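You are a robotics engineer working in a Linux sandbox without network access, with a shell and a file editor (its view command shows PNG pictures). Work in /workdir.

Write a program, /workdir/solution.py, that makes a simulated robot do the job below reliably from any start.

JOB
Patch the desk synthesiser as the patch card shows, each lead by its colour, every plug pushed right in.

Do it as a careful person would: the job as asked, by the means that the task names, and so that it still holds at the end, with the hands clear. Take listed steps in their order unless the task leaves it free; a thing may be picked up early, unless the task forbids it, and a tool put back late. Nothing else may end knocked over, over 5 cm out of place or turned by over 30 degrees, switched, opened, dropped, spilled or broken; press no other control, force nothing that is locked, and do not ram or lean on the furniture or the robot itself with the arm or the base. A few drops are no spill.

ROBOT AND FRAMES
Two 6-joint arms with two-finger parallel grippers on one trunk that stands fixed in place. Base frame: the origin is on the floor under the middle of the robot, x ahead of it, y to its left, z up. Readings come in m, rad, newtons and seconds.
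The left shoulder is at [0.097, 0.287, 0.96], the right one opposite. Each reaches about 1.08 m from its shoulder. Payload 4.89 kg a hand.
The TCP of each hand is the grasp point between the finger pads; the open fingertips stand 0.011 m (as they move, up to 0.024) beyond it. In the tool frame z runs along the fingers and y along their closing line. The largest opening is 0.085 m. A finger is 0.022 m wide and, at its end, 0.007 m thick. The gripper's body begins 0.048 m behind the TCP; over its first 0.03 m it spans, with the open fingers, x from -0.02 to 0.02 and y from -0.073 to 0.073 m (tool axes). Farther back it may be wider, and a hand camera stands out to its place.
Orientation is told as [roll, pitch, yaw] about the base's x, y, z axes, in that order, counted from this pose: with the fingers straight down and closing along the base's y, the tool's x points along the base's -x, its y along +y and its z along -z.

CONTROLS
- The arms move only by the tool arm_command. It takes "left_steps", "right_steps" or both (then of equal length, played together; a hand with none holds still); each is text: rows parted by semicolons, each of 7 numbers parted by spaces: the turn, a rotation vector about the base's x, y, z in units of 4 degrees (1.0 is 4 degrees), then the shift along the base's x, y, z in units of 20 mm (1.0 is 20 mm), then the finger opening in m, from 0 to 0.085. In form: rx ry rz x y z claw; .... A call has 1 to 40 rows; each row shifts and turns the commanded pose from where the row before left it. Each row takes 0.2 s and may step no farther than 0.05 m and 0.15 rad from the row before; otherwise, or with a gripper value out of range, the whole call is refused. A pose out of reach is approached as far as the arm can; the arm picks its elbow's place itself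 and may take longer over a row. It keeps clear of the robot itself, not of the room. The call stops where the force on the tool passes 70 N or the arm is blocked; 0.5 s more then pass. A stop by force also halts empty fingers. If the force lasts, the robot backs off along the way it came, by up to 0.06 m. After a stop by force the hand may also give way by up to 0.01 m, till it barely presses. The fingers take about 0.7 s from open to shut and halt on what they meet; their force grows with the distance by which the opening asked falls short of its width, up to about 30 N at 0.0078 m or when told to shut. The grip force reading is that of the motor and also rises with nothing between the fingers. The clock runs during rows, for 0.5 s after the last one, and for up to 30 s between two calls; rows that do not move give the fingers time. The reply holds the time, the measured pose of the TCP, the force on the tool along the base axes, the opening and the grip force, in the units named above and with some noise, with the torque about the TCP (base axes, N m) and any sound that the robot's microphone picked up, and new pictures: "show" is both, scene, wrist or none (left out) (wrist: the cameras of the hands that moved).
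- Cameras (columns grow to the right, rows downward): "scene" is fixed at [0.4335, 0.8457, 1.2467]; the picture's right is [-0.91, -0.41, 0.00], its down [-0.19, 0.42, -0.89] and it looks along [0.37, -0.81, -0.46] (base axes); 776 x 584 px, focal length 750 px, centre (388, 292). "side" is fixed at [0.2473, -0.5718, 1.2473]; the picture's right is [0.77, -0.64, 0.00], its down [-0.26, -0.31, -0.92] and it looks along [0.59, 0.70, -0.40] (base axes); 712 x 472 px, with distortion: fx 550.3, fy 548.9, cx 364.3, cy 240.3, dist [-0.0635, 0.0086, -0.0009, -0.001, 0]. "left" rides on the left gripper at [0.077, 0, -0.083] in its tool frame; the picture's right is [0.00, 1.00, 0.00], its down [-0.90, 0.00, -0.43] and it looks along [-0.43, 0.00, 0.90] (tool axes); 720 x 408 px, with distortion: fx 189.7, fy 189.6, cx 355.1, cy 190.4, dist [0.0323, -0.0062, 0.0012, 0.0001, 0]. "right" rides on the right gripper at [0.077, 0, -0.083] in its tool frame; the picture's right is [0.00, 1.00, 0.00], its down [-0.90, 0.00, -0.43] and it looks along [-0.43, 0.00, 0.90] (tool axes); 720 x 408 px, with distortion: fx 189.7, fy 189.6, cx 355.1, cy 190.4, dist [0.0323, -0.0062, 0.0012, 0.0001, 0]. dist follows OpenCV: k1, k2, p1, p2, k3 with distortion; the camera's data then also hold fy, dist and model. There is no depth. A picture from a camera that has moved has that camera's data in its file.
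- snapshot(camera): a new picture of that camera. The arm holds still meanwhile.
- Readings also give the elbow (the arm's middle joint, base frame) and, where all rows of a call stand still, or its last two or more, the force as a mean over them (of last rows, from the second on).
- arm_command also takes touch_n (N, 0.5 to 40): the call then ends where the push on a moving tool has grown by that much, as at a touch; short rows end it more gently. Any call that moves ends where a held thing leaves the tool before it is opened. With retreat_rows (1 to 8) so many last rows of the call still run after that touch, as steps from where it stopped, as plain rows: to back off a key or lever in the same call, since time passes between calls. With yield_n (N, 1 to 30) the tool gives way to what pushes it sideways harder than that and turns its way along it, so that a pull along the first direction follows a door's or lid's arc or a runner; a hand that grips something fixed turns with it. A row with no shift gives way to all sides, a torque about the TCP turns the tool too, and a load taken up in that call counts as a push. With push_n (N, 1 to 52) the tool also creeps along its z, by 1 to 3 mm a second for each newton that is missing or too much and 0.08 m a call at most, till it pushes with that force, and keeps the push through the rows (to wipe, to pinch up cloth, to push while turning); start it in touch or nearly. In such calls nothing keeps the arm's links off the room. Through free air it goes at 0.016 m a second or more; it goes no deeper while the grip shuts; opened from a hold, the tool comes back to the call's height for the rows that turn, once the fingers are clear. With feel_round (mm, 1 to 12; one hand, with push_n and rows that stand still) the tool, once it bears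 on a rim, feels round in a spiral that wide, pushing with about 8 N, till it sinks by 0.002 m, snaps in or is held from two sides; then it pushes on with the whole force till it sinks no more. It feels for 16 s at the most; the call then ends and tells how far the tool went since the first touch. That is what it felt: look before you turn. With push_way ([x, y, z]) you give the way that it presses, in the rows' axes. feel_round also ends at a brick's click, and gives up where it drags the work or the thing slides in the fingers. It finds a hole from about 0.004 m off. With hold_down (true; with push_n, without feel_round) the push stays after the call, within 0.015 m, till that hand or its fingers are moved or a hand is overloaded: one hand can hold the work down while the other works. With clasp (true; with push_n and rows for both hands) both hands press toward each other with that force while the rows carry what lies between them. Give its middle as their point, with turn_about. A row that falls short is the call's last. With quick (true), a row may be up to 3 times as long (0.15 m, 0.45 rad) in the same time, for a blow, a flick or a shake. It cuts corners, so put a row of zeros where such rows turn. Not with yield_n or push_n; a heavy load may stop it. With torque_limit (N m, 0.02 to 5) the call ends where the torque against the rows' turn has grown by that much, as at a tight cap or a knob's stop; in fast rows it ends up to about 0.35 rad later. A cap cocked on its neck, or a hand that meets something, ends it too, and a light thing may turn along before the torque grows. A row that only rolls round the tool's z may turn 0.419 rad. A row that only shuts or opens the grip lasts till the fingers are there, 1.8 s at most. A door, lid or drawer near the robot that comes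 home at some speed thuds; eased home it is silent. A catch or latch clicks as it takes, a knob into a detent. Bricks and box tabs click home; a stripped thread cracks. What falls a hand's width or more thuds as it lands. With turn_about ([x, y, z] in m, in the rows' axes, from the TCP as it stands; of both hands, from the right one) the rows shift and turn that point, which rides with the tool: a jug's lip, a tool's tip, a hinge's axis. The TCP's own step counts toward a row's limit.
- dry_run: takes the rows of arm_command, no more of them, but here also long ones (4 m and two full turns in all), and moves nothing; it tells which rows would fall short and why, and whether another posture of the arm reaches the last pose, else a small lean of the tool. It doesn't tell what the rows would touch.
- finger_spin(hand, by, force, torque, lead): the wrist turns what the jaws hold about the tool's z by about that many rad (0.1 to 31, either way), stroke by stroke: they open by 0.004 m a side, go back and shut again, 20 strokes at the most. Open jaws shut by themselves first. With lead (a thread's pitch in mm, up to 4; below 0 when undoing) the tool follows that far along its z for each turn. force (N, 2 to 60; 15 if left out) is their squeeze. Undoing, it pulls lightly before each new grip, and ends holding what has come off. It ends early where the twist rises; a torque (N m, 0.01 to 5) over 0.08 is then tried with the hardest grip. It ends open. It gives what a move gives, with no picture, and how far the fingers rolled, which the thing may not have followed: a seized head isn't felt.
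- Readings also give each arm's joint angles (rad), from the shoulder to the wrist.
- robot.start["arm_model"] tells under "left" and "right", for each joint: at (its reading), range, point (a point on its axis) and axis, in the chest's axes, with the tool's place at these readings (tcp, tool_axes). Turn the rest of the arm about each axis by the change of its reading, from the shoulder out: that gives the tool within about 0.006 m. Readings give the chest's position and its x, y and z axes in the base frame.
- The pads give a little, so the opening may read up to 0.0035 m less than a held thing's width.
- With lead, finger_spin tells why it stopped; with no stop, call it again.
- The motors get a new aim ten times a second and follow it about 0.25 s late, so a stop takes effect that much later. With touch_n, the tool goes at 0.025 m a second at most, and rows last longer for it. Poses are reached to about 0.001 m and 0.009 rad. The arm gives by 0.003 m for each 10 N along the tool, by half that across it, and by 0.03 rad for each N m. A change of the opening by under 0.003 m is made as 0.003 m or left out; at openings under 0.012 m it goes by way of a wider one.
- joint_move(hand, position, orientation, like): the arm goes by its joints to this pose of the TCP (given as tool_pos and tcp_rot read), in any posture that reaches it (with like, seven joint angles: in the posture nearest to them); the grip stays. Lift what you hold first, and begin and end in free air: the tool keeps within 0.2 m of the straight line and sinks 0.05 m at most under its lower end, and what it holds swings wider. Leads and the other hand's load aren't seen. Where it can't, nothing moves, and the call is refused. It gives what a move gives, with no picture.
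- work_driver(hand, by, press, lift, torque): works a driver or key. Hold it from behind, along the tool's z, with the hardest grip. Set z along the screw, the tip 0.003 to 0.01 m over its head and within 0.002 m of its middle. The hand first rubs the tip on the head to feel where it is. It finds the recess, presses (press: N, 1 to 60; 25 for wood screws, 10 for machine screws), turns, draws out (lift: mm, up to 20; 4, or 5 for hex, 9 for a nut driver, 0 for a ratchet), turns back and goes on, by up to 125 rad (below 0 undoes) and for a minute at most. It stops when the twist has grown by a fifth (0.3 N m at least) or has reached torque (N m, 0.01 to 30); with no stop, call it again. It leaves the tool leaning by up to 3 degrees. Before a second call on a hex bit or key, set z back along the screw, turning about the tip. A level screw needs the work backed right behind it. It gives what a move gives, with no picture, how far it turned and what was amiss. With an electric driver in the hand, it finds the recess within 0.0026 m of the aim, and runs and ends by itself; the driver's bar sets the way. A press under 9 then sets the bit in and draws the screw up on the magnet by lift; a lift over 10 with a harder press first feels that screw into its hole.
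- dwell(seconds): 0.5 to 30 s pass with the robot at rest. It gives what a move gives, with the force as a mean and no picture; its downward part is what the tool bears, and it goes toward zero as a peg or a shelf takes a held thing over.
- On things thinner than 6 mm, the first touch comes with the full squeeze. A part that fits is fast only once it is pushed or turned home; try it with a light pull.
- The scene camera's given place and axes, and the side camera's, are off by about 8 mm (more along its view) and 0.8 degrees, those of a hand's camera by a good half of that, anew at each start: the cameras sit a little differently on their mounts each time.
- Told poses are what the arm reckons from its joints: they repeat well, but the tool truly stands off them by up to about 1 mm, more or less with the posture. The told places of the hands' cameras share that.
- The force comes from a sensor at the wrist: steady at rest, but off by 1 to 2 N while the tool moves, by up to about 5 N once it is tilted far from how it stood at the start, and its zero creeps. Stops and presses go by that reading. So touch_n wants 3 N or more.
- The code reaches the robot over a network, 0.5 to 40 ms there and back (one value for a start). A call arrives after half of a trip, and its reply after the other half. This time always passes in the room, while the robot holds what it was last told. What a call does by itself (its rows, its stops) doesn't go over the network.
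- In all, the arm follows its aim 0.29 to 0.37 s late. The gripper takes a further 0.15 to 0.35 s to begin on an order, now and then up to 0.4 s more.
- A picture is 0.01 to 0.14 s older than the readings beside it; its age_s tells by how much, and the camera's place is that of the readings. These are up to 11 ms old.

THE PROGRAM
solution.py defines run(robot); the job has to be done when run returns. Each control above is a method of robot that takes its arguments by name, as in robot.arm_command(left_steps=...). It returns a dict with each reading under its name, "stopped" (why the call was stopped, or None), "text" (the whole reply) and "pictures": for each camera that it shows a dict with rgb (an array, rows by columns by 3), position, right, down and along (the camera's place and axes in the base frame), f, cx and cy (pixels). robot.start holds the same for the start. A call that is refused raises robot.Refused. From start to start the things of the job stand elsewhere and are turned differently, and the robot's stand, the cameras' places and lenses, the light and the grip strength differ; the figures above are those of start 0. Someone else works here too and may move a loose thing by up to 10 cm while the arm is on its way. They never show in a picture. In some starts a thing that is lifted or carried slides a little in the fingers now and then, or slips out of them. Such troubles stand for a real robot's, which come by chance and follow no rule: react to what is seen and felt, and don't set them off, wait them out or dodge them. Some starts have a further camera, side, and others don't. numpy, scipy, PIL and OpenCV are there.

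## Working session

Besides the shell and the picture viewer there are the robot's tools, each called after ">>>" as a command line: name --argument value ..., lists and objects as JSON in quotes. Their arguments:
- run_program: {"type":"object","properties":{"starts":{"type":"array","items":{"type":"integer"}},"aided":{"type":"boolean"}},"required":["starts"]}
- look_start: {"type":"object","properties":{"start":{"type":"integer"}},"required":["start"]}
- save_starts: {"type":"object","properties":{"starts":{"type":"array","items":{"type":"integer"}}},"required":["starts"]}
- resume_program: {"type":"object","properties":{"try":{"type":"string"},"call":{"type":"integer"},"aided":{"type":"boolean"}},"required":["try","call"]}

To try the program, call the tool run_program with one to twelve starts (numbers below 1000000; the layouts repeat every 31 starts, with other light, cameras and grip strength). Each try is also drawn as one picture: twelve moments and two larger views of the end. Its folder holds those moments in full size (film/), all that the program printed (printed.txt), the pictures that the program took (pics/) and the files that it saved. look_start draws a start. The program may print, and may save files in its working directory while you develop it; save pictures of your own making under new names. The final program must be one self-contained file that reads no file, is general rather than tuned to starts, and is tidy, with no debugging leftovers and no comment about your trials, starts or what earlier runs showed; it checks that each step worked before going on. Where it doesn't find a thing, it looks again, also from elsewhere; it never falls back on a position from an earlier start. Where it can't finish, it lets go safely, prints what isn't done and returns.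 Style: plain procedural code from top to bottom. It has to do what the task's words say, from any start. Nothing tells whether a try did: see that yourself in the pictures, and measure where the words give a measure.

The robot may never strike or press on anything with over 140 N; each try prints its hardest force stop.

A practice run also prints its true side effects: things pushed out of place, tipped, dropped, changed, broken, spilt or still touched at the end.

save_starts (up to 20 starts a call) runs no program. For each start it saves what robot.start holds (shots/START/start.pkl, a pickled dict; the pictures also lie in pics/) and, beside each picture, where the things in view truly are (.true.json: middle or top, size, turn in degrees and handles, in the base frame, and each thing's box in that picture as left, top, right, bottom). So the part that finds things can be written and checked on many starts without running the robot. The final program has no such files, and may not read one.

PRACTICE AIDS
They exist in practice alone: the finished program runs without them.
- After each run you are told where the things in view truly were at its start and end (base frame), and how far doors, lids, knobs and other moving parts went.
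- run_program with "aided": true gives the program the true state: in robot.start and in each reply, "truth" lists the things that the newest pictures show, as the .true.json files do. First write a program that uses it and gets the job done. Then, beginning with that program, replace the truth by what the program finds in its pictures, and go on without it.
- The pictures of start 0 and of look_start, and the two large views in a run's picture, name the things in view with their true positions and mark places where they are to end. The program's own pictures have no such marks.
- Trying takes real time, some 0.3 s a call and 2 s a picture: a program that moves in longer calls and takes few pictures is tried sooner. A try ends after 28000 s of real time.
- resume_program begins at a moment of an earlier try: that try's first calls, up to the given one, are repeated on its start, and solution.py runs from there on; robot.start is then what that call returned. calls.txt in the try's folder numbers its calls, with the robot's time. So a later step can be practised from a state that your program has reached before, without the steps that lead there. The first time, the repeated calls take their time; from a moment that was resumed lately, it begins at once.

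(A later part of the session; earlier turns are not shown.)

>>> run_program --starts '[304,305,306,307,308,309,310,311,312,313,314,315]'

```text
start 304: the program ran to its end; ended at 804 s after 384 calls; force stops 0; side effects: none; picture: runs/022_start304/film.png
truly, at the start (base frame, m): yellow patch lead middle [0.763, 0.368, 0.747]; yellow patch plug middle [0.892, 0.388, 0.75], turned -88.0 degrees; yellow patch plug middle [0.894, 0.357, 0.75], turned -88.0 degrees; green patch lead middle [0.757, -0.285, 0.747]; green patch plug middle [0.886, -0.262, 0.75], turned -87.0 degrees; green patch plug middle [0.888, -0.293, 0.75], turned -87.0 degrees; red patch lead middle [0.761, 0.43, 0.747]; red patch plug middle [0.89, 0.45, 0.75], turned -88.0 degrees; red patch plug middle [0.891, 0.419, 0.75], turned -88.0 degrees; blue patch lead middle [0.765, 0.306, 0.747]; blue patch plug middle [0.895, 0.326, 0.75], turned -88.0 degrees; blue patch plug middle [0.896, 0.295, 0.75], turned -88.0 degrees; white patch lead middle [0.752, -0.201, 0.747]; white patch plug middle [0.881, -0.179, 0.75], turned -87.0 degrees; white patch plug middle [0.883, -0.21, 0.75], turned -87.0 degrees; left lead tray middle [0.789, 0.369, 0.745], turned -88.0 degrees
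truly, at the end (base frame, m): yellow patch lead middle [0.69, 0.081, 0.764]; yellow patch plug middle [0.8, 0.144, 0.78], turned -78.0 degrees; yellow patch plug middle [0.816, 0.065, 0.78], turned 100.0 degrees; green patch lead middle [0.695, 0.095, 0.771]; green patch plug middle [0.79, 0.197, 0.78], turned 102.0 degrees; green patch plug middle [0.821, 0.039, 0.78], turned -79.0 degrees; red patch lead middle [0.717, 0.046, 0.773]; red patch plug middle [0.795, 0.171, 0.78], turned -78.0 degrees; red patch plug middle [0.837, -0.041, 0.78], turned -79.0 degrees; blue patch lead middle [0.721, 0.006, 0.762]; blue patch plug middle [0.806, 0.118, 0.78], turned -78.0 degrees; blue patch plug middle [0.843, -0.067, 0.78], turned -78.0 degrees; white patch lead middle [0.696, 0.034, 0.765]; white patch plug middle [0.811, 0.091, 0.78], turned 104.0 degrees; white patch plug middle [0.826, 0.012, 0.78], turned -79.0 degrees; empty can middle [0.445, -0.61, 0.957], turned 180.0 degrees

start 305: the program ran to its end; ended at 791 s after 378 calls; force stops 0; side effects: none; picture: runs/022_start305/film.png
truly, at the start (base frame, m): yellow patch lead middle [0.753, 0.373, 0.747]; yellow patch plug middle [0.883, 0.386, 0.75], turned -91.0 degrees; yellow patch plug middle [0.883, 0.355, 0.75], turned -91.0 degrees; green patch lead middle [0.744, -0.267, 0.747]; green patch plug middle [0.876, -0.262, 0.75], turned -94.0 degrees; green patch plug middle [0.873, -0.293, 0.75], turned -94.0 degrees; red patch lead middle [0.754, 0.435, 0.747]; red patch plug middle [0.884, 0.449, 0.75], turned -91.0 degrees; red patch plug middle [0.884, 0.417, 0.75], turned -91.0 degrees; blue patch lead middle [0.752, 0.311, 0.747]; blue patch plug middle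 [0.883, 0.324, 0.75], turned -91.0 degrees; blue patch plug middle [0.882, 0.294, 0.75], turned -91.0 degrees; white patch lead middle [0.751, -0.183, 0.747]; white patch plug middle [0.882, -0.178, 0.75], turned -94.0 degrees; white patch plug middle [0.88, -0.209, 0.75], turned -94.0 degrees; left lead tray middle [0.779, 0.372, 0.745], turned -91.0 degrees
truly, at the end (base frame, m): yellow patch lead middle [0.686, 0.15, 0.76]; yellow patch plug middle [0.812, 0.169, 0.78], turned -99.0 degrees; yellow patch plug middle [0.799, 0.089, 0.78], turned -100.0 degrees; green patch lead middle [0.697, 0.155, 0.766]; green patch plug middle [0.821, 0.222, 0.78], turned 83.0 degrees; green patch plug middle [0.795, 0.062, 0.78], turned -100.0 degrees; red patch lead middle [0.704, 0.105, 0.773]; red patch plug middle [0.816, 0.196, 0.78], turned -99.0 degrees; red patch plug middle [0.781, -0.017, 0.78], turned -99.0 degrees; blue patch lead middle [0.691, 0.064, 0.759]; blue patch plug middle [0.808, 0.142, 0.78], turned -99.0 degrees; blue patch plug middle [0.777, -0.044, 0.78], turned 80.0 degrees; white patch lead middle [0.677, 0.095, 0.762]; white patch plug middle [0.804, 0.116, 0.78], turned 85.0 degrees; white patch plug middle [0.789, 0.036, 0.78], turned -100.0 degrees; empty can middle [0.445, -0.61, 0.957], turned 180.0 degrees

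start 306: the program ran to its end; ended at 798 s after 392 calls; force stops 0; side effects: none; picture: runs/022_start306/film.png
truly, at the start (base frame, m): yellow patch lead middle [0.761, 0.307, 0.747]; yellow patch plug middle [0.89, 0.331, 0.75], turned -86.0 degrees; yellow patch plug middle [0.892, 0.3, 0.75], turned -86.0 degrees; green patch lead middle [0.759, -0.361, 0.747]; green patch plug middle [0.881, -0.312, 0.75], turned -75.0 degrees; green patch plug middle [0.889, -0.342, 0.75], turned -75.0 degrees; red patch lead middle [0.757, 0.369, 0.747]; red patch plug middle [0.886, 0.393, 0.75], turned -86.0 degrees; red patch plug middle [0.888, 0.362, 0.75], turned -86.0 degrees; blue patch lead middle [0.765, 0.245, 0.747]; blue patch plug middle [0.894, 0.269, 0.75], turned -86.0 degrees; blue patch plug middle [0.897, 0.239, 0.75], turned -86.0 degrees; white patch lead middle [0.737, -0.28, 0.747]; white patch plug middle [0.859, -0.231, 0.75], turned -75.0 degrees; white patch plug middle [0.867, -0.261, 0.75], turned -75.0 degrees; left lead tray middle [0.787, 0.308, 0.745], turned -86.0 degrees
truly, at the end (base frame, m): yellow patch lead middle [0.711, 0.044, 0.762]; yellow patch plug middle [0.83, 0.094, 0.78], turned -87.0 degrees; yellow patch plug middle [0.834, 0.014, 0.78], turned -86.0 degrees; green patch lead middle [0.723, 0.055, 0.769]; green patch plug middle [0.827, 0.148, 0.78], turned -88.0 degrees; green patch plug middle [0.834, -0.013, 0.78], turned -88.0 degrees; red patch lead middle [0.731, 0.009, 0.77]; red patch plug middle [0.829, 0.121, 0.78], turned -87.0 degrees; red patch plug middle [0.839, -0.094, 0.78], turned 91.0 degrees; blue patch lead middle [0.734, -0.034, 0.757]; blue patch plug middle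 [0.831, 0.067, 0.78], turned -87.0 degrees; blue patch plug middle [0.84, -0.121, 0.78], turned 93.0 degrees; white patch lead middle [0.713, 0.005, 0.759]; white patch plug middle [0.832, 0.04, 0.78], turned -87.0 degrees; white patch plug middle [0.836, -0.04, 0.78], turned -88.0 degrees; right lead tray middle [0.774, -0.314, 0.745], turned -75.0 degrees

start 307: the program ran to its end; ended at 831 s after 404 calls; force stops 0; side effects: none; picture: runs/022_start307/film.png
truly, at the start (base frame, m): yellow patch lead middle [0.806, 0.317, 0.747]; yellow patch plug middle [0.935, 0.34, 0.75], turned -87.0 degrees; yellow patch plug middle [0.937, 0.309, 0.75], turned -87.0 degrees; green patch lead middle [0.739, -0.33, 0.747]; green patch plug middle [0.87, -0.322, 0.75], turned -93.0 degrees; green patch plug middle [0.868, -0.353, 0.75], turned -93.0 degrees; red patch lead middle [0.802, 0.379, 0.747]; red patch plug middle [0.931, 0.402, 0.75], turned -87.0 degrees; red patch plug middle [0.933, 0.371, 0.75], turned -87.0 degrees; blue patch lead middle [0.81, 0.255, 0.747]; blue patch plug middle [0.939, 0.278, 0.75], turned -87.0 degrees; blue patch plug middle [0.941, 0.248, 0.75], turned -87.0 degrees; white patch lead middle [0.744, -0.246, 0.747]; white patch plug middle [0.875, -0.239, 0.75], turned -93.0 degrees; white patch plug middle [0.873, -0.27, 0.75], turned -93.0 degrees; right lead tray middle [0.768, -0.29, 0.745], turned -93.0 degrees
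truly, at the end (base frame, m): yellow patch lead middle [0.753, 0.126, 0.759]; yellow patch plug middle [0.883, 0.12, 0.78], turned -114.0 degrees; yellow patch plug middle [0.85, 0.047, 0.78], turned -114.0 degrees; green patch lead middle [0.776, 0.101, 0.773]; green patch plug middle [0.905, 0.17, 0.78], turned 67.0 degrees; green patch plug middle [0.839, 0.022, 0.78], turned -114.0 degrees; red patch lead middle [0.762, 0.09, 0.77]; red patch plug middle [0.894, 0.145, 0.78], turned -114.0 degrees; red patch plug middle [0.806, -0.052, 0.78], turned -114.0 degrees; blue patch lead middle [0.741, 0.055, 0.761]; blue patch plug middle [0.872, 0.096, 0.78], turned -114.0 degrees; blue patch plug middle [0.794, -0.076, 0.78], turned -111.0 degrees; white patch lead middle [0.738, 0.086, 0.761]; white patch plug middle [0.861, 0.071, 0.78], turned -114.0 degrees; white patch plug middle [0.828, -0.003, 0.78], turned -114.0 degrees; right lead tray middle [0.768, -0.29, 0.745], turned -93.0 degrees

start 308: the program ran to its end; ended at 824 s after 403 calls; force stops 0; side effects: none; picture: runs/022_start308/film.png
truly, at the start (base frame, m): yellow patch lead middle [0.785, 0.203, 0.747]; yellow patch plug middle [0.914, 0.226, 0.75], turned -87.0 degrees; yellow patch plug middle [0.916, 0.195, 0.75], turned -87.0 degrees; green patch lead middle [0.734, -0.42, 0.747]; green patch plug middle [0.863, -0.4, 0.75], turned -88.0 degrees; green patch plug middle [0.865, -0.431, 0.75], turned -88.0 degrees; red patch lead middle [0.781, 0.265, 0.747]; red patch plug middle [0.911, 0.288, 0.75], turned -87.0 degrees; red patch plug middle [0.912, 0.257, 0.75], turned -87.0 degrees; blue patch lead middle [0.788, 0.141, 0.747]; blue patch plug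 middle [0.918, 0.164, 0.75], turned -87.0 degrees; blue patch plug middle [0.919, 0.133, 0.75], turned -87.0 degrees; white patch lead middle [0.73, -0.336, 0.747]; white patch plug middle [0.86, -0.316, 0.75], turned -88.0 degrees; white patch plug middle [0.861, -0.347, 0.75], turned -88.0 degrees; right lead tray middle [0.758, -0.377, 0.745], turned -88.0 degrees
truly, at the end (base frame, m): yellow patch lead middle [0.68, -0.073, 0.762]; yellow patch plug middle [0.786, -0.024, 0.78], turned -78.0 degrees; yellow patch plug middle [0.802, -0.103, 0.78], turned -77.0 degrees; green patch lead middle [0.682, -0.077, 0.77]; green patch plug middle [0.775, 0.029, 0.78], turned 103.0 degrees; green patch plug middle [0.808, -0.129, 0.78], turned -79.0 degrees; red patch lead middle [0.704, -0.123, 0.771]; red patch plug middle [0.779, 0.002, 0.78], turned -78.0 degrees; red patch plug middle [0.825, -0.209, 0.78], turned 102.0 degrees; blue patch lead middle [0.706, -0.16, 0.759]; blue patch plug middle [0.791, -0.05, 0.78], turned -78.0 degrees; blue patch plug middle [0.829, -0.235, 0.78], turned 100.0 degrees; white patch lead middle [0.684, -0.133, 0.76]; white patch plug middle [0.797, -0.077, 0.78], turned -78.0 degrees; white patch plug middle [0.813, -0.156, 0.78], turned -78.0 degrees; right lead tray middle [0.759, -0.378, 0.745], turned -88.0 degrees

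start 309: the program ran to its end; ended at 794 s after 391 calls; force stops 0; side effects: none; picture: runs/022_start309/film.png
truly, at the start (base frame, m): yellow patch lead middle [0.772, 0.312, 0.747]; yellow patch plug middle [0.902, 0.329, 0.75], turned -89.0 degrees; yellow patch plug middle [0.902, 0.298, 0.75], turned -89.0 degrees; green patch lead middle [0.736, -0.315, 0.747]; green patch plug middle [0.866, -0.297, 0.75], turned -89.0 degrees; green patch plug middle [0.867, -0.328, 0.75], turned -89.0 degrees; red patch lead middle [0.771, 0.374, 0.747]; red patch plug middle [0.901, 0.391, 0.75], turned -89.0 degrees; red patch plug middle [0.901, 0.359, 0.75], turned -89.0 degrees; blue patch lead middle [0.772, 0.25, 0.747]; blue patch plug middle [0.902, 0.266, 0.75], turned -89.0 degrees; blue patch plug middle [0.903, 0.236, 0.75], turned -89.0 degrees; white patch lead middle [0.735, -0.231, 0.747]; white patch plug middle [0.865, -0.213, 0.75], turned -89.0 degrees; white patch plug middle [0.865, -0.244, 0.75], turned -89.0 degrees; right lead tray middle [0.762, -0.273, 0.745], turned -89.0 degrees
truly, at the end (base frame, m): yellow patch lead middle [0.705, 0.102, 0.757]; yellow patch plug middle [0.831, 0.112, 0.78], turned -103.0 degrees; yellow patch plug middle [0.813, 0.034, 0.78], turned -104.0 degrees; green patch lead middle [0.715, 0.109, 0.768]; green patch plug middle [0.845, 0.165, 0.78], turned -104.0 degrees; green patch plug middle [0.806, 0.007, 0.78], turned -104.0 degrees; red patch lead middle [0.72, 0.058, 0.771]; red patch plug middle [0.838, 0.138, 0.78], turned -103.0 degrees; red patch plug middle [0.786, -0.071, 0.78], turned -104.0 degrees; blue patch lead middle [0.707, 0.023, 0.759]; blue patch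 plug middle [0.824, 0.086, 0.78], turned -103.0 degrees; blue patch plug middle [0.781, -0.097, 0.78], turned -104.0 degrees; white patch lead middle [0.692, 0.052, 0.763]; white patch plug middle [0.818, 0.06, 0.78], turned -104.0 degrees; white patch plug middle [0.799, -0.019, 0.78], turned -104.0 degrees; right lead tray middle [0.762, -0.273, 0.745], turned -89.0 degrees

start 310: the program ran to its end; ended at 811 s after 380 calls; force stops 0; side effects: none; picture: runs/022_start310/film.png
truly, at the start (base frame, m): yellow patch lead middle [0.757, 0.377, 0.747]; yellow patch plug middle [0.888, 0.388, 0.75], turned -92.0 degrees; yellow patch plug middle [0.887, 0.356, 0.75], turned -92.0 degrees; green patch lead middle [0.761, -0.264, 0.747]; green patch plug middle [0.892, -0.267, 0.75], turned -98.0 degrees; green patch plug middle [0.888, -0.298, 0.75], turned -98.0 degrees; red patch lead middle [0.76, 0.439, 0.747]; red patch plug middle [0.89, 0.45, 0.75], turned -92.0 degrees; red patch plug middle [0.889, 0.418, 0.75], turned -92.0 degrees; blue patch lead middle [0.755, 0.315, 0.747]; blue patch plug middle [0.885, 0.325, 0.75], turned -92.0 degrees; blue patch plug middle [0.884, 0.295, 0.75], turned -92.0 degrees; white patch lead middle [0.773, -0.181, 0.747]; white patch plug middle [0.904, -0.184, 0.75], turned -98.0 degrees; white patch plug middle [0.9, -0.215, 0.75], turned -98.0 degrees
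truly, at the end (base frame, m): yellow patch lead middle [0.677, 0.112, 0.758]; yellow patch plug middle [0.8, 0.075, 0.78], turned -84.0 degrees; yellow patch plug middle [0.791, 0.155, 0.78], turned -83.0 degrees; green patch lead middle [0.685, 0.115, 0.761]; green patch plug middle [0.785, 0.209, 0.78], turned 97.0 degrees; green patch plug middle [0.802, 0.048, 0.78], turned -84.0 degrees; red patch lead middle [0.701, 0.063, 0.767]; red patch plug middle [0.787, 0.182, 0.78], turned -83.0 degrees; red patch plug middle [0.812, -0.032, 0.78], turned 96.0 degrees; blue patch lead middle [0.7, 0.023, 0.762]; blue patch plug middle [0.793, 0.128, 0.78], turned -83.0 degrees; blue patch plug middle [0.815, -0.059, 0.78], turned -83.0 degrees; white patch lead middle [0.68, 0.049, 0.763]; white patch plug middle [0.796, 0.102, 0.78], turned -85.0 degrees; white patch plug middle [0.806, 0.021, 0.78], turned -84.0 degrees; left lead tray middle [0.784, 0.376, 0.745], turned -92.0 degrees

start 311: the program ran to its end; ended at 792 s after 391 calls; force stops 0; side effects: none; picture: runs/022_start311/film.png
truly, at the start (base frame, m): yellow patch lead middle [0.743, 0.257, 0.747]; yellow patch plug middle [0.873, 0.275, 0.75], turned -89.0 degrees; yellow patch plug middle [0.873, 0.244, 0.75], turned -89.0 degrees; green patch lead middle [0.731, -0.375, 0.747]; green patch plug middle [0.861, -0.356, 0.75], turned -88.0 degrees; green patch plug middle [0.862, -0.387, 0.75], turned -88.0 degrees; red patch lead middle [0.742, 0.319, 0.747]; red patch plug middle [0.872, 0.337, 0.75], turned -89.0 degrees; red patch plug middle [0.872, 0.305, 0.75], turned -89.0 degrees; blue patch lead middle [0.744, 0.195, 0.747]; blue patch plug middle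 [0.874, 0.212, 0.75], turned -89.0 degrees; blue patch plug middle [0.874, 0.182, 0.75], turned -89.0 degrees; white patch lead middle [0.728, -0.291, 0.747]; white patch plug middle [0.858, -0.272, 0.75], turned -88.0 degrees; white patch plug middle [0.859, -0.303, 0.75], turned -88.0 degrees; left lead tray middle [0.769, 0.257, 0.745], turned -89.0 degrees
truly, at the end (base frame, m): yellow patch lead middle [0.723, 0.055, 0.758]; yellow patch plug middle [0.849, 0.064, 0.78], turned -105.0 degrees; yellow patch plug middle [0.829, -0.015, 0.78], turned -105.0 degrees; green patch lead middle [0.732, 0.063, 0.767]; green patch plug middle [0.863, 0.116, 0.78], turned -105.0 degrees; green patch plug middle [0.822, -0.041, 0.78], turned -105.0 degrees; red patch lead middle [0.737, 0.011, 0.771]; red patch plug middle [0.857, 0.089, 0.78], turned -104.0 degrees; red patch plug middle [0.801, -0.119, 0.78], turned -105.0 degrees; blue patch lead middle [0.727, -0.023, 0.758]; blue patch plug middle [0.843, 0.037, 0.78], turned -105.0 degrees; blue patch plug middle [0.794, -0.145, 0.78], turned -106.0 degrees; white patch lead middle [0.71, 0.007, 0.762]; white patch plug middle [0.836, 0.011, 0.78], turned -105.0 degrees; white patch plug middle [0.815, -0.067, 0.78], turned -105.0 degrees; right lead tray middle [0.756, -0.332, 0.745], turned -88.0 degrees

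start 312: the program ran to its end; ended at 812 s after 393 calls; force stops 0; side effects: none; picture: runs/022_start312/film.png
truly, at the start (base frame, m): yellow patch lead middle [0.751, 0.268, 0.747]; yellow patch plug middle [0.882, 0.284, 0.75], turned -90.0 degrees; yellow patch plug middle [0.882, 0.253, 0.75], turned -90.0 degrees; green patch lead middle [0.757, -0.363, 0.747]; green patch plug middle [0.887, -0.349, 0.75], turned -90.0 degrees; green patch plug middle [0.887, -0.38, 0.75], turned -90.0 degrees; red patch lead middle [0.751, 0.33, 0.747]; red patch plug middle [0.882, 0.346, 0.75], turned -90.0 degrees; red patch plug middle [0.882, 0.315, 0.75], turned -90.0 degrees; blue patch lead middle [0.751, 0.207, 0.747]; blue patch plug middle [0.882, 0.222, 0.75], turned -90.0 degrees; blue patch plug middle [0.881, 0.191, 0.75], turned -90.0 degrees; white patch lead middle [0.757, -0.279, 0.747]; white patch plug middle [0.888, -0.265, 0.75], turned -90.0 degrees; white patch plug middle [0.888, -0.296, 0.75], turned -90.0 degrees; left lead tray middle [0.778, 0.268, 0.745], turned -90.0 degrees
truly, at the end (base frame, m): yellow patch lead middle [0.689, -0.022, 0.761]; yellow patch plug middle [0.801, 0.028, 0.78], turned -80.0 degrees; yellow patch plug middle [0.813, -0.052, 0.78], turned 99.0 degrees; green patch lead middle [0.697, -0.021, 0.767]; green patch plug middle [0.792, 0.081, 0.78], turned 100.0 degrees; green patch plug middle [0.819, -0.079, 0.78], turned -81.0 degrees; red patch lead middle [0.712, -0.068, 0.767]; red patch plug middle [0.797, 0.054, 0.78], turned -80.0 degrees; red patch plug middle [0.832, -0.159, 0.78], turned 100.0 degrees; blue patch lead middle [0.717, -0.106, 0.763]; blue patch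 plug middle [0.805, 0.001, 0.78], turned -80.0 degrees; blue patch plug middle [0.835, -0.185, 0.78], turned -81.0 degrees; white patch lead middle [0.696, -0.082, 0.759]; white patch plug middle [0.81, -0.026, 0.78], turned -82.0 degrees; white patch plug middle [0.823, -0.105, 0.78], turned -81.0 degrees; left lead tray middle [0.778, 0.268, 0.745], turned -90.0 degrees

start 313: the program ran to its end; ended at 776 s after 374 calls; force stops 0; side effects: none; picture: runs/022_start313/film.png
truly, at the start (base frame, m): yellow patch lead middle [0.731, 0.318, 0.747]; yellow patch plug middle [0.861, 0.336, 0.75], turned -89.0 degrees; yellow patch plug middle [0.861, 0.305, 0.75], turned -89.0 degrees; green patch lead middle [0.755, -0.319, 0.747]; green patch plug middle [0.886, -0.31, 0.75], turned -93.0 degrees; green patch plug middle [0.884, -0.341, 0.75], turned -93.0 degrees; red patch lead middle [0.73, 0.38, 0.747]; red patch plug middle [0.86, 0.398, 0.75], turned -89.0 degrees; red patch plug middle [0.86, 0.366, 0.75], turned -89.0 degrees; blue patch lead middle [0.732, 0.256, 0.747]; blue patch plug middle [0.862, 0.273, 0.75], turned -89.0 degrees; blue patch plug middle [0.863, 0.243, 0.75], turned -89.0 degrees; white patch lead middle [0.758, -0.235, 0.747]; white patch plug middle [0.889, -0.226, 0.75], turned -93.0 degrees; white patch plug middle [0.888, -0.257, 0.75], turned -93.0 degrees; right lead tray middle [0.783, -0.279, 0.745], turned -93.0 degrees
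truly, at the end (base frame, m): yellow patch lead middle [0.715, 0.004, 0.758]; yellow patch plug middle [0.818, 0.084, 0.78], turned -76.0 degrees; yellow patch plug middle [0.838, 0.006, 0.78], turned -77.0 degrees; green patch lead middle [0.718, 0.031, 0.765]; green patch plug middle [0.806, 0.137, 0.78], turned 104.0 degrees; green patch plug middle [0.844, -0.021, 0.78], turned -77.0 degrees; red patch lead middle [0.74, -0.017, 0.765]; red patch plug middle [0.813, 0.11, 0.78], turned -76.0 degrees; red patch plug middle [0.861, -0.1, 0.78], turned -80.0 degrees; blue patch lead middle [0.749, -0.057, 0.759]; blue patch plug middle [0.825, 0.058, 0.78], turned -76.0 degrees; blue patch plug middle [0.868, -0.126, 0.78], turned -77.0 degrees; white patch lead middle [0.722, -0.035, 0.759]; white patch plug middle [0.83, 0.032, 0.78], turned 106.0 degrees; white patch plug middle [0.85, -0.047, 0.78], turned -77.0 degrees; left lead tray middle [0.757, 0.318, 0.745], turned -89.0 degrees

start 314: the program ran to its end; ended at 816 s after 394 calls; force stops 0; side effects: none; picture: runs/022_start314/film.png
truly, at the start (base frame, m): yellow patch lead middle [0.79, 0.272, 0.747]; yellow patch plug middle [0.919, 0.295, 0.75], turned -86.0 degrees; yellow patch plug middle [0.921, 0.264, 0.75], turned -86.0 degrees; green patch lead middle [0.757, -0.36, 0.747]; green patch plug middle [0.888, -0.344, 0.75], turned -90.0 degrees; green patch plug middle [0.888, -0.375, 0.75], turned -90.0 degrees; red patch lead middle [0.786, 0.334, 0.747]; red patch plug middle [0.915, 0.357, 0.75], turned -86.0 degrees; red patch plug middle [0.917, 0.326, 0.75], turned -86.0 degrees; blue patch lead middle [0.793, 0.21, 0.747]; blue patch plug middle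 [0.923, 0.233, 0.75], turned -86.0 degrees; blue patch plug middle [0.925, 0.203, 0.75], turned -86.0 degrees; white patch lead middle [0.757, -0.276, 0.747]; white patch plug middle [0.887, -0.26, 0.75], turned -90.0 degrees; white patch plug middle [0.887, -0.291, 0.75], turned -90.0 degrees; left lead tray middle [0.816, 0.273, 0.745], turned -86.0 degrees
truly, at the end (base frame, m): yellow patch lead middle [0.724, -0.003, 0.761]; yellow patch plug middle [0.838, 0.036, 0.78], turned -86.0 degrees; yellow patch plug middle [0.844, -0.044, 0.78], turned 92.0 degrees; green patch lead middle [0.727, -0.002, 0.765]; green patch plug middle [0.833, 0.09, 0.78], turned 95.0 degrees; green patch plug middle [0.844, -0.071, 0.78], turned -86.0 degrees; red patch lead middle [0.744, -0.052, 0.769]; red patch plug middle [0.836, 0.063, 0.78], turned -86.0 degrees; red patch plug middle [0.851, -0.152, 0.78], turned 97.0 degrees; blue patch lead middle [0.742, -0.091, 0.764]; blue patch plug middle [0.84, 0.009, 0.78], turned -85.0 degrees; blue patch plug middle [0.854, -0.179, 0.78], turned -86.0 degrees; white patch lead middle [0.723, -0.06, 0.756]; white patch plug middle [0.841, -0.017, 0.78], turned -85.0 degrees; white patch plug middle [0.848, -0.098, 0.78], turned -86.0 degrees; right lead tray middle [0.784, -0.319, 0.745], turned -90.0 degrees

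start 315: the program ran to its end; ended at 826 s after 399 calls; force stops 0; side effects: none; picture: runs/022_start315/film.png
truly, at the start (base frame, m): yellow patch lead middle [0.802, 0.363, 0.747]; yellow patch plug middle [0.93, 0.39, 0.75], turned -85.0 degrees; yellow patch plug middle [0.933, 0.359, 0.75], turned -85.0 degrees; green patch lead middle [0.748, -0.267, 0.747]; green patch plug middle [0.88, -0.267, 0.75], turned -97.0 degrees; green patch plug middle [0.876, -0.298, 0.75], turned -97.0 degrees; red patch lead middle [0.796, 0.425, 0.747]; red patch plug middle [0.925, 0.451, 0.75], turned -85.0 degrees; red patch plug middle [0.927, 0.42, 0.75], turned -85.0 degrees; blue patch lead middle [0.807, 0.301, 0.747]; blue patch plug middle [0.935, 0.328, 0.75], turned -85.0 degrees; blue patch plug middle [0.938, 0.297, 0.75], turned -85.0 degrees; white patch lead middle [0.758, -0.184, 0.747]; white patch plug middle [0.889, -0.184, 0.75], turned -97.0 degrees; white patch plug middle [0.886, -0.214, 0.75], turned -97.0 degrees; left lead tray middle [0.828, 0.365, 0.745], turned -85.0 degrees
truly, at the end (base frame, m): yellow patch lead middle [0.695, 0.154, 0.759]; yellow patch plug middle [0.822, 0.166, 0.78], turned -102.0 degrees; yellow patch plug middle [0.805, 0.087, 0.78], turned -103.0 degrees; green patch lead middle [0.706, 0.159, 0.765]; green patch plug middle [0.834, 0.219, 0.78], turned -103.0 degrees; green patch plug middle [0.798, 0.061, 0.78], turned -103.0 degrees; red patch lead middle [0.709, 0.11, 0.769]; red patch plug middle [0.829, 0.192, 0.78], turned -102.0 degrees; red patch plug middle [0.781, -0.018, 0.78], turned -104.0 degrees; blue patch lead middle [0.697, 0.07, 0.757]; blue patch plug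 middle [0.817, 0.14, 0.78], turned -102.0 degrees; blue patch plug middle [0.775, -0.044, 0.78], turned -103.0 degrees; white patch lead middle [0.686, 0.102, 0.761]; white patch plug middle [0.811, 0.113, 0.78], turned -113.0 degrees; white patch plug middle [0.792, 0.035, 0.78], turned -103.0 degrees; empty can middle [0.445, -0.61, 0.957], turned 180.0 degrees
```

```bash
cd /workdir && ls runs/022_start307 runs/022_start307/film; wc -c runs/022_start*/printed.txt | tail -13; cat > /tmp/chk.py <<'E'
import numpy as np
E={
304:"y 800 144 y 816 65 g 790 197 g 821 39 r 795 171 r 837 -41 b 806 118 b 843 -67 w 811 91 w 826 12",
305:"y 812 169 y 799 89 g 821 222 g 795 62 r 816 196 r 781 -17 b 808 142 b 777 -44 w 804 116 w 789 36",
306:"y 830 94 y 834 14 g 827 148 g 834 -13 r 829 121 r 839 -94 b 831 67 b 840 -121 w 832 40 w 836 -40",
307:"y 883 120 y 850 47 g 905 170 g 839 22 r 894 145 r 806 -52 b 872 96 b 794 -76 w 861 71 w 828 -3",
308:"y 786 -24 y 802 -103 g 775 29 g 808 -129 r 779 2 r 825 -209 b 791 -50 b 829 -235 w 797 -77 w 813 -156",
309:"y 831 112 y 813 34 g 845 165 g 806 7 r 838 138 r 786 -71 b 824 86 b 781 -97 w 818 60 w 799 -19",
310:"y 800 75 y 791 155 g 785 209 g 802 48 r 787 182 r 812 -32 b 793 128 b 815 -59 w 796 102 w 806 21",
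311:"y 849 64 y 829 -15 g 863 116 g 822 -41 r 857 89 r 801 -119 b 843 37 b 794 -145 w 836 11 w 815 -67",
312:"y 801 28 y 813 -52 g 792 81 g 819 -79 r 797 54 r 832 -159 b 805 1 b 835 -185 w 810 -26 w 823 -105",
313:"y 818 84 y 838 6 g 806 137 g 844 -21 r 813 110 r 861 -100 b 825 58 b 868 -126 w 830 32 w 850 -47",
314:"y 838 36 y 844 -44 g 833 90 g 844 -71 r 836 63 r 851 -152 b 840 9 b 854 -179 w 841 -17 w 848 -98",
315:"y 822 166 y 805 87 g 834 219 g 798 61 r 829 192 r 781 -18 b 817 140 b 775 -44 w 811 113 w 792 35"}
for s,t in E.items():
    w=t.split(); c=w[::3]; p=np.array([w[1::3],w[2::3]],float).T
    q=p-p.mean(0); _,_,vt=np.linalg.svd(q); a=vt[0]*-np.sign(vt[0][1])
    u=q@a; u-=u.min(); j=np.round(u/27).astype(int)
    row=['-']*11
    for k,x in zip(j,c): row[k]=x
    print(s,''.join(row),''.join(row)=='grybwygw-rb','along err %.1f'%np.abs(u-27*j-np.mean(u-27*j)).max(),'depth err %.1f mm'%np.abs(q@vt[1]).max())
E
python /tmp/chk.py; head -3 runs/022_start307/calls.txt | cut -c1-200; md5sum solution.py
```

```text
runs/022_start307:
calls.txt
film
film.png
pics
printed.txt
solution.py

runs/022_start307/film:
00_0s.png
01_36s.png
02_66s.png
03_101s.png
04_152s.png
05_192s.png
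06_273s.png
07_340s.png
08_471s.png
09_649s.png
10_720s.png
11_831s.png
0 runs/022_start304/printed.txt
0 runs/022_start305/printed.txt
0 runs/022_start306/printed.txt
0 runs/022_start307/printed.txt
0 runs/022_start308/printed.txt
0 runs/022_start309/printed.txt
0 runs/022_start310/printed.txt
0 runs/022_start311/printed.txt
0 runs/022_start312/printed.txt
0 runs/022_start313/printed.txt
0 runs/022_start314/printed.txt
0 runs/022_start315/printed.txt
0 total
304 grybwygw-rb True along err 0.6 depth err 0.6 mm
305 grybwygw-rb True along err 0.4 depth err 1.0 mm
306 grybwygw-rb True along err 0.5 depth err 0.8 mm
307 grybwygw-rb True along err 0.5 depth err 0.7 mm
308 grybwygw-rb True along err 0.5 depth err 1.1 mm
309 grybwygw-rb True along err 0.7 depth err 1.0 mm
310 grybwygw-rb True along err 0.4 depth err 0.7 mm
311 grybwygw-rb True along err 0.4 depth err 0.7 mm
312 grybwygw-rb True along err 0.5 depth err 1.0 mm
313 grybwygw-rb True along err 0.7 depth err 1.0 mm
314 grybwygw-rb True along err 0.5 depth err 1.5 mm
315 grybwygw-rb True along err 0.5 depth err 0.7 mm
1 2.9 s arm_command
2 2.9 s snapshot
3 5.6 s arm_command
3a25a539c7a79b3b85d7acd6f9e6643b  solution.py
```

View /workdir/runs/022_start307/film.png

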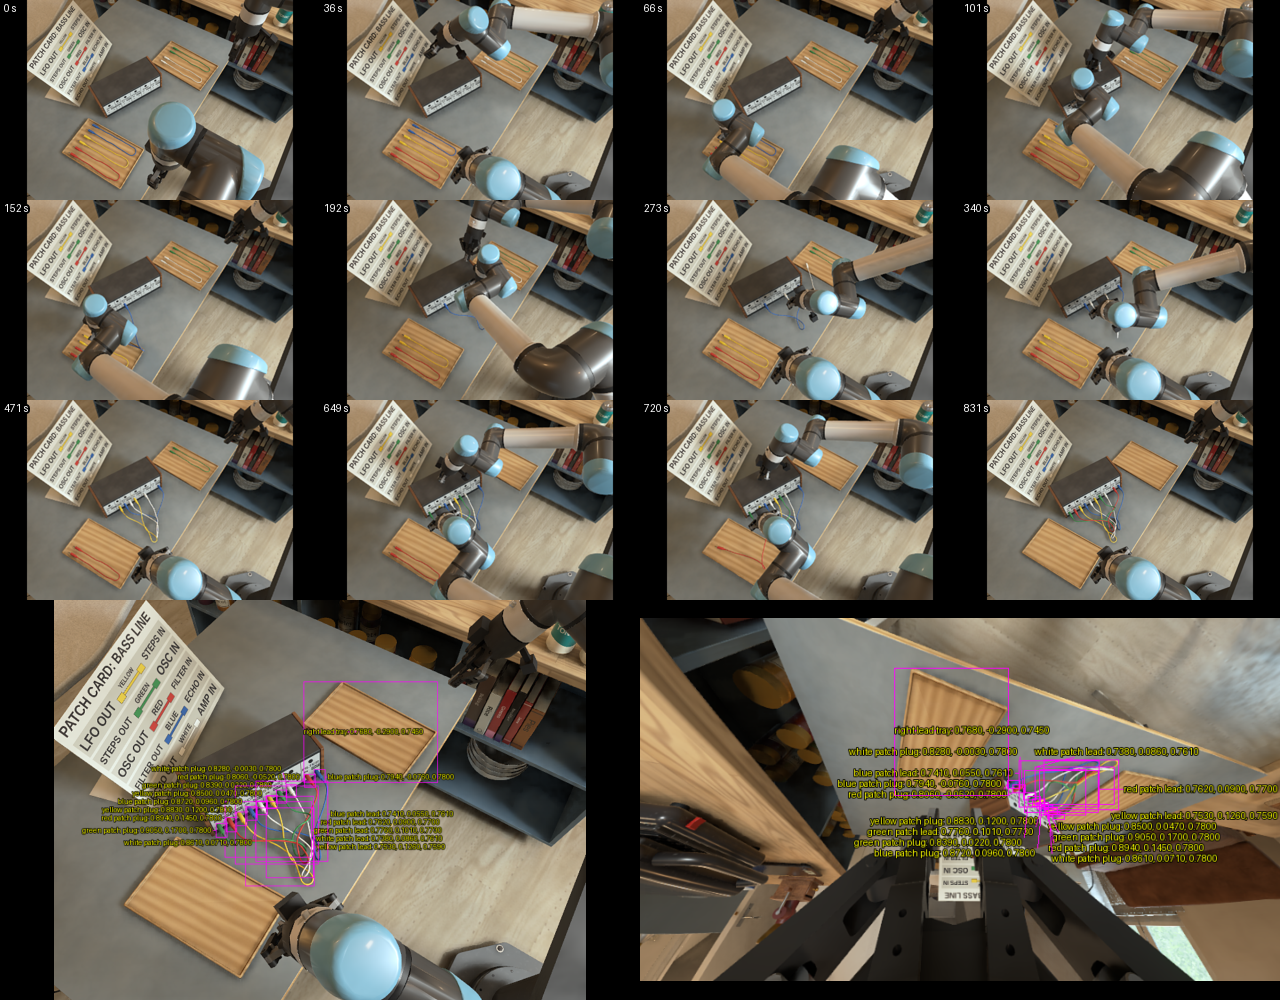

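```bash
cd /workdir && cmp solution.py runs/022_start307/solution.py && echo same_as_tried; grep -n "print(\|open(\|pickle\|truth\|sleep" solution.py; grep -n "#" solution.py | grep -v -- "-----" | cut -c1-140; awk 'length>120' solution.py | wc -l
```

```text
same_as_tried
1349:        print('Nothing is patched: the synthesiser was not found.')
1353:        print('Nothing is patched: the patch card could not be read.')
1359:        print('A move was refused:', refusal)
1366:            print('Not done: the %s lead is not pushed home in %s.' % (colour, JACKS[jack]))
18:# The synthesiser, measured from its middle jack: to the right, into the case, upward.
31:# The patch card, measured from the middle of its lower edge; its rows and fields are measured along its face.
41:# A plug is x, y, z of its barrel's middle, its yaw and its pitch. Lengths run from there toward the pin.
55:# A hand's pose is x, y, z of its pinch point (near the fingertips), its yaw, lean and roll.
0
```

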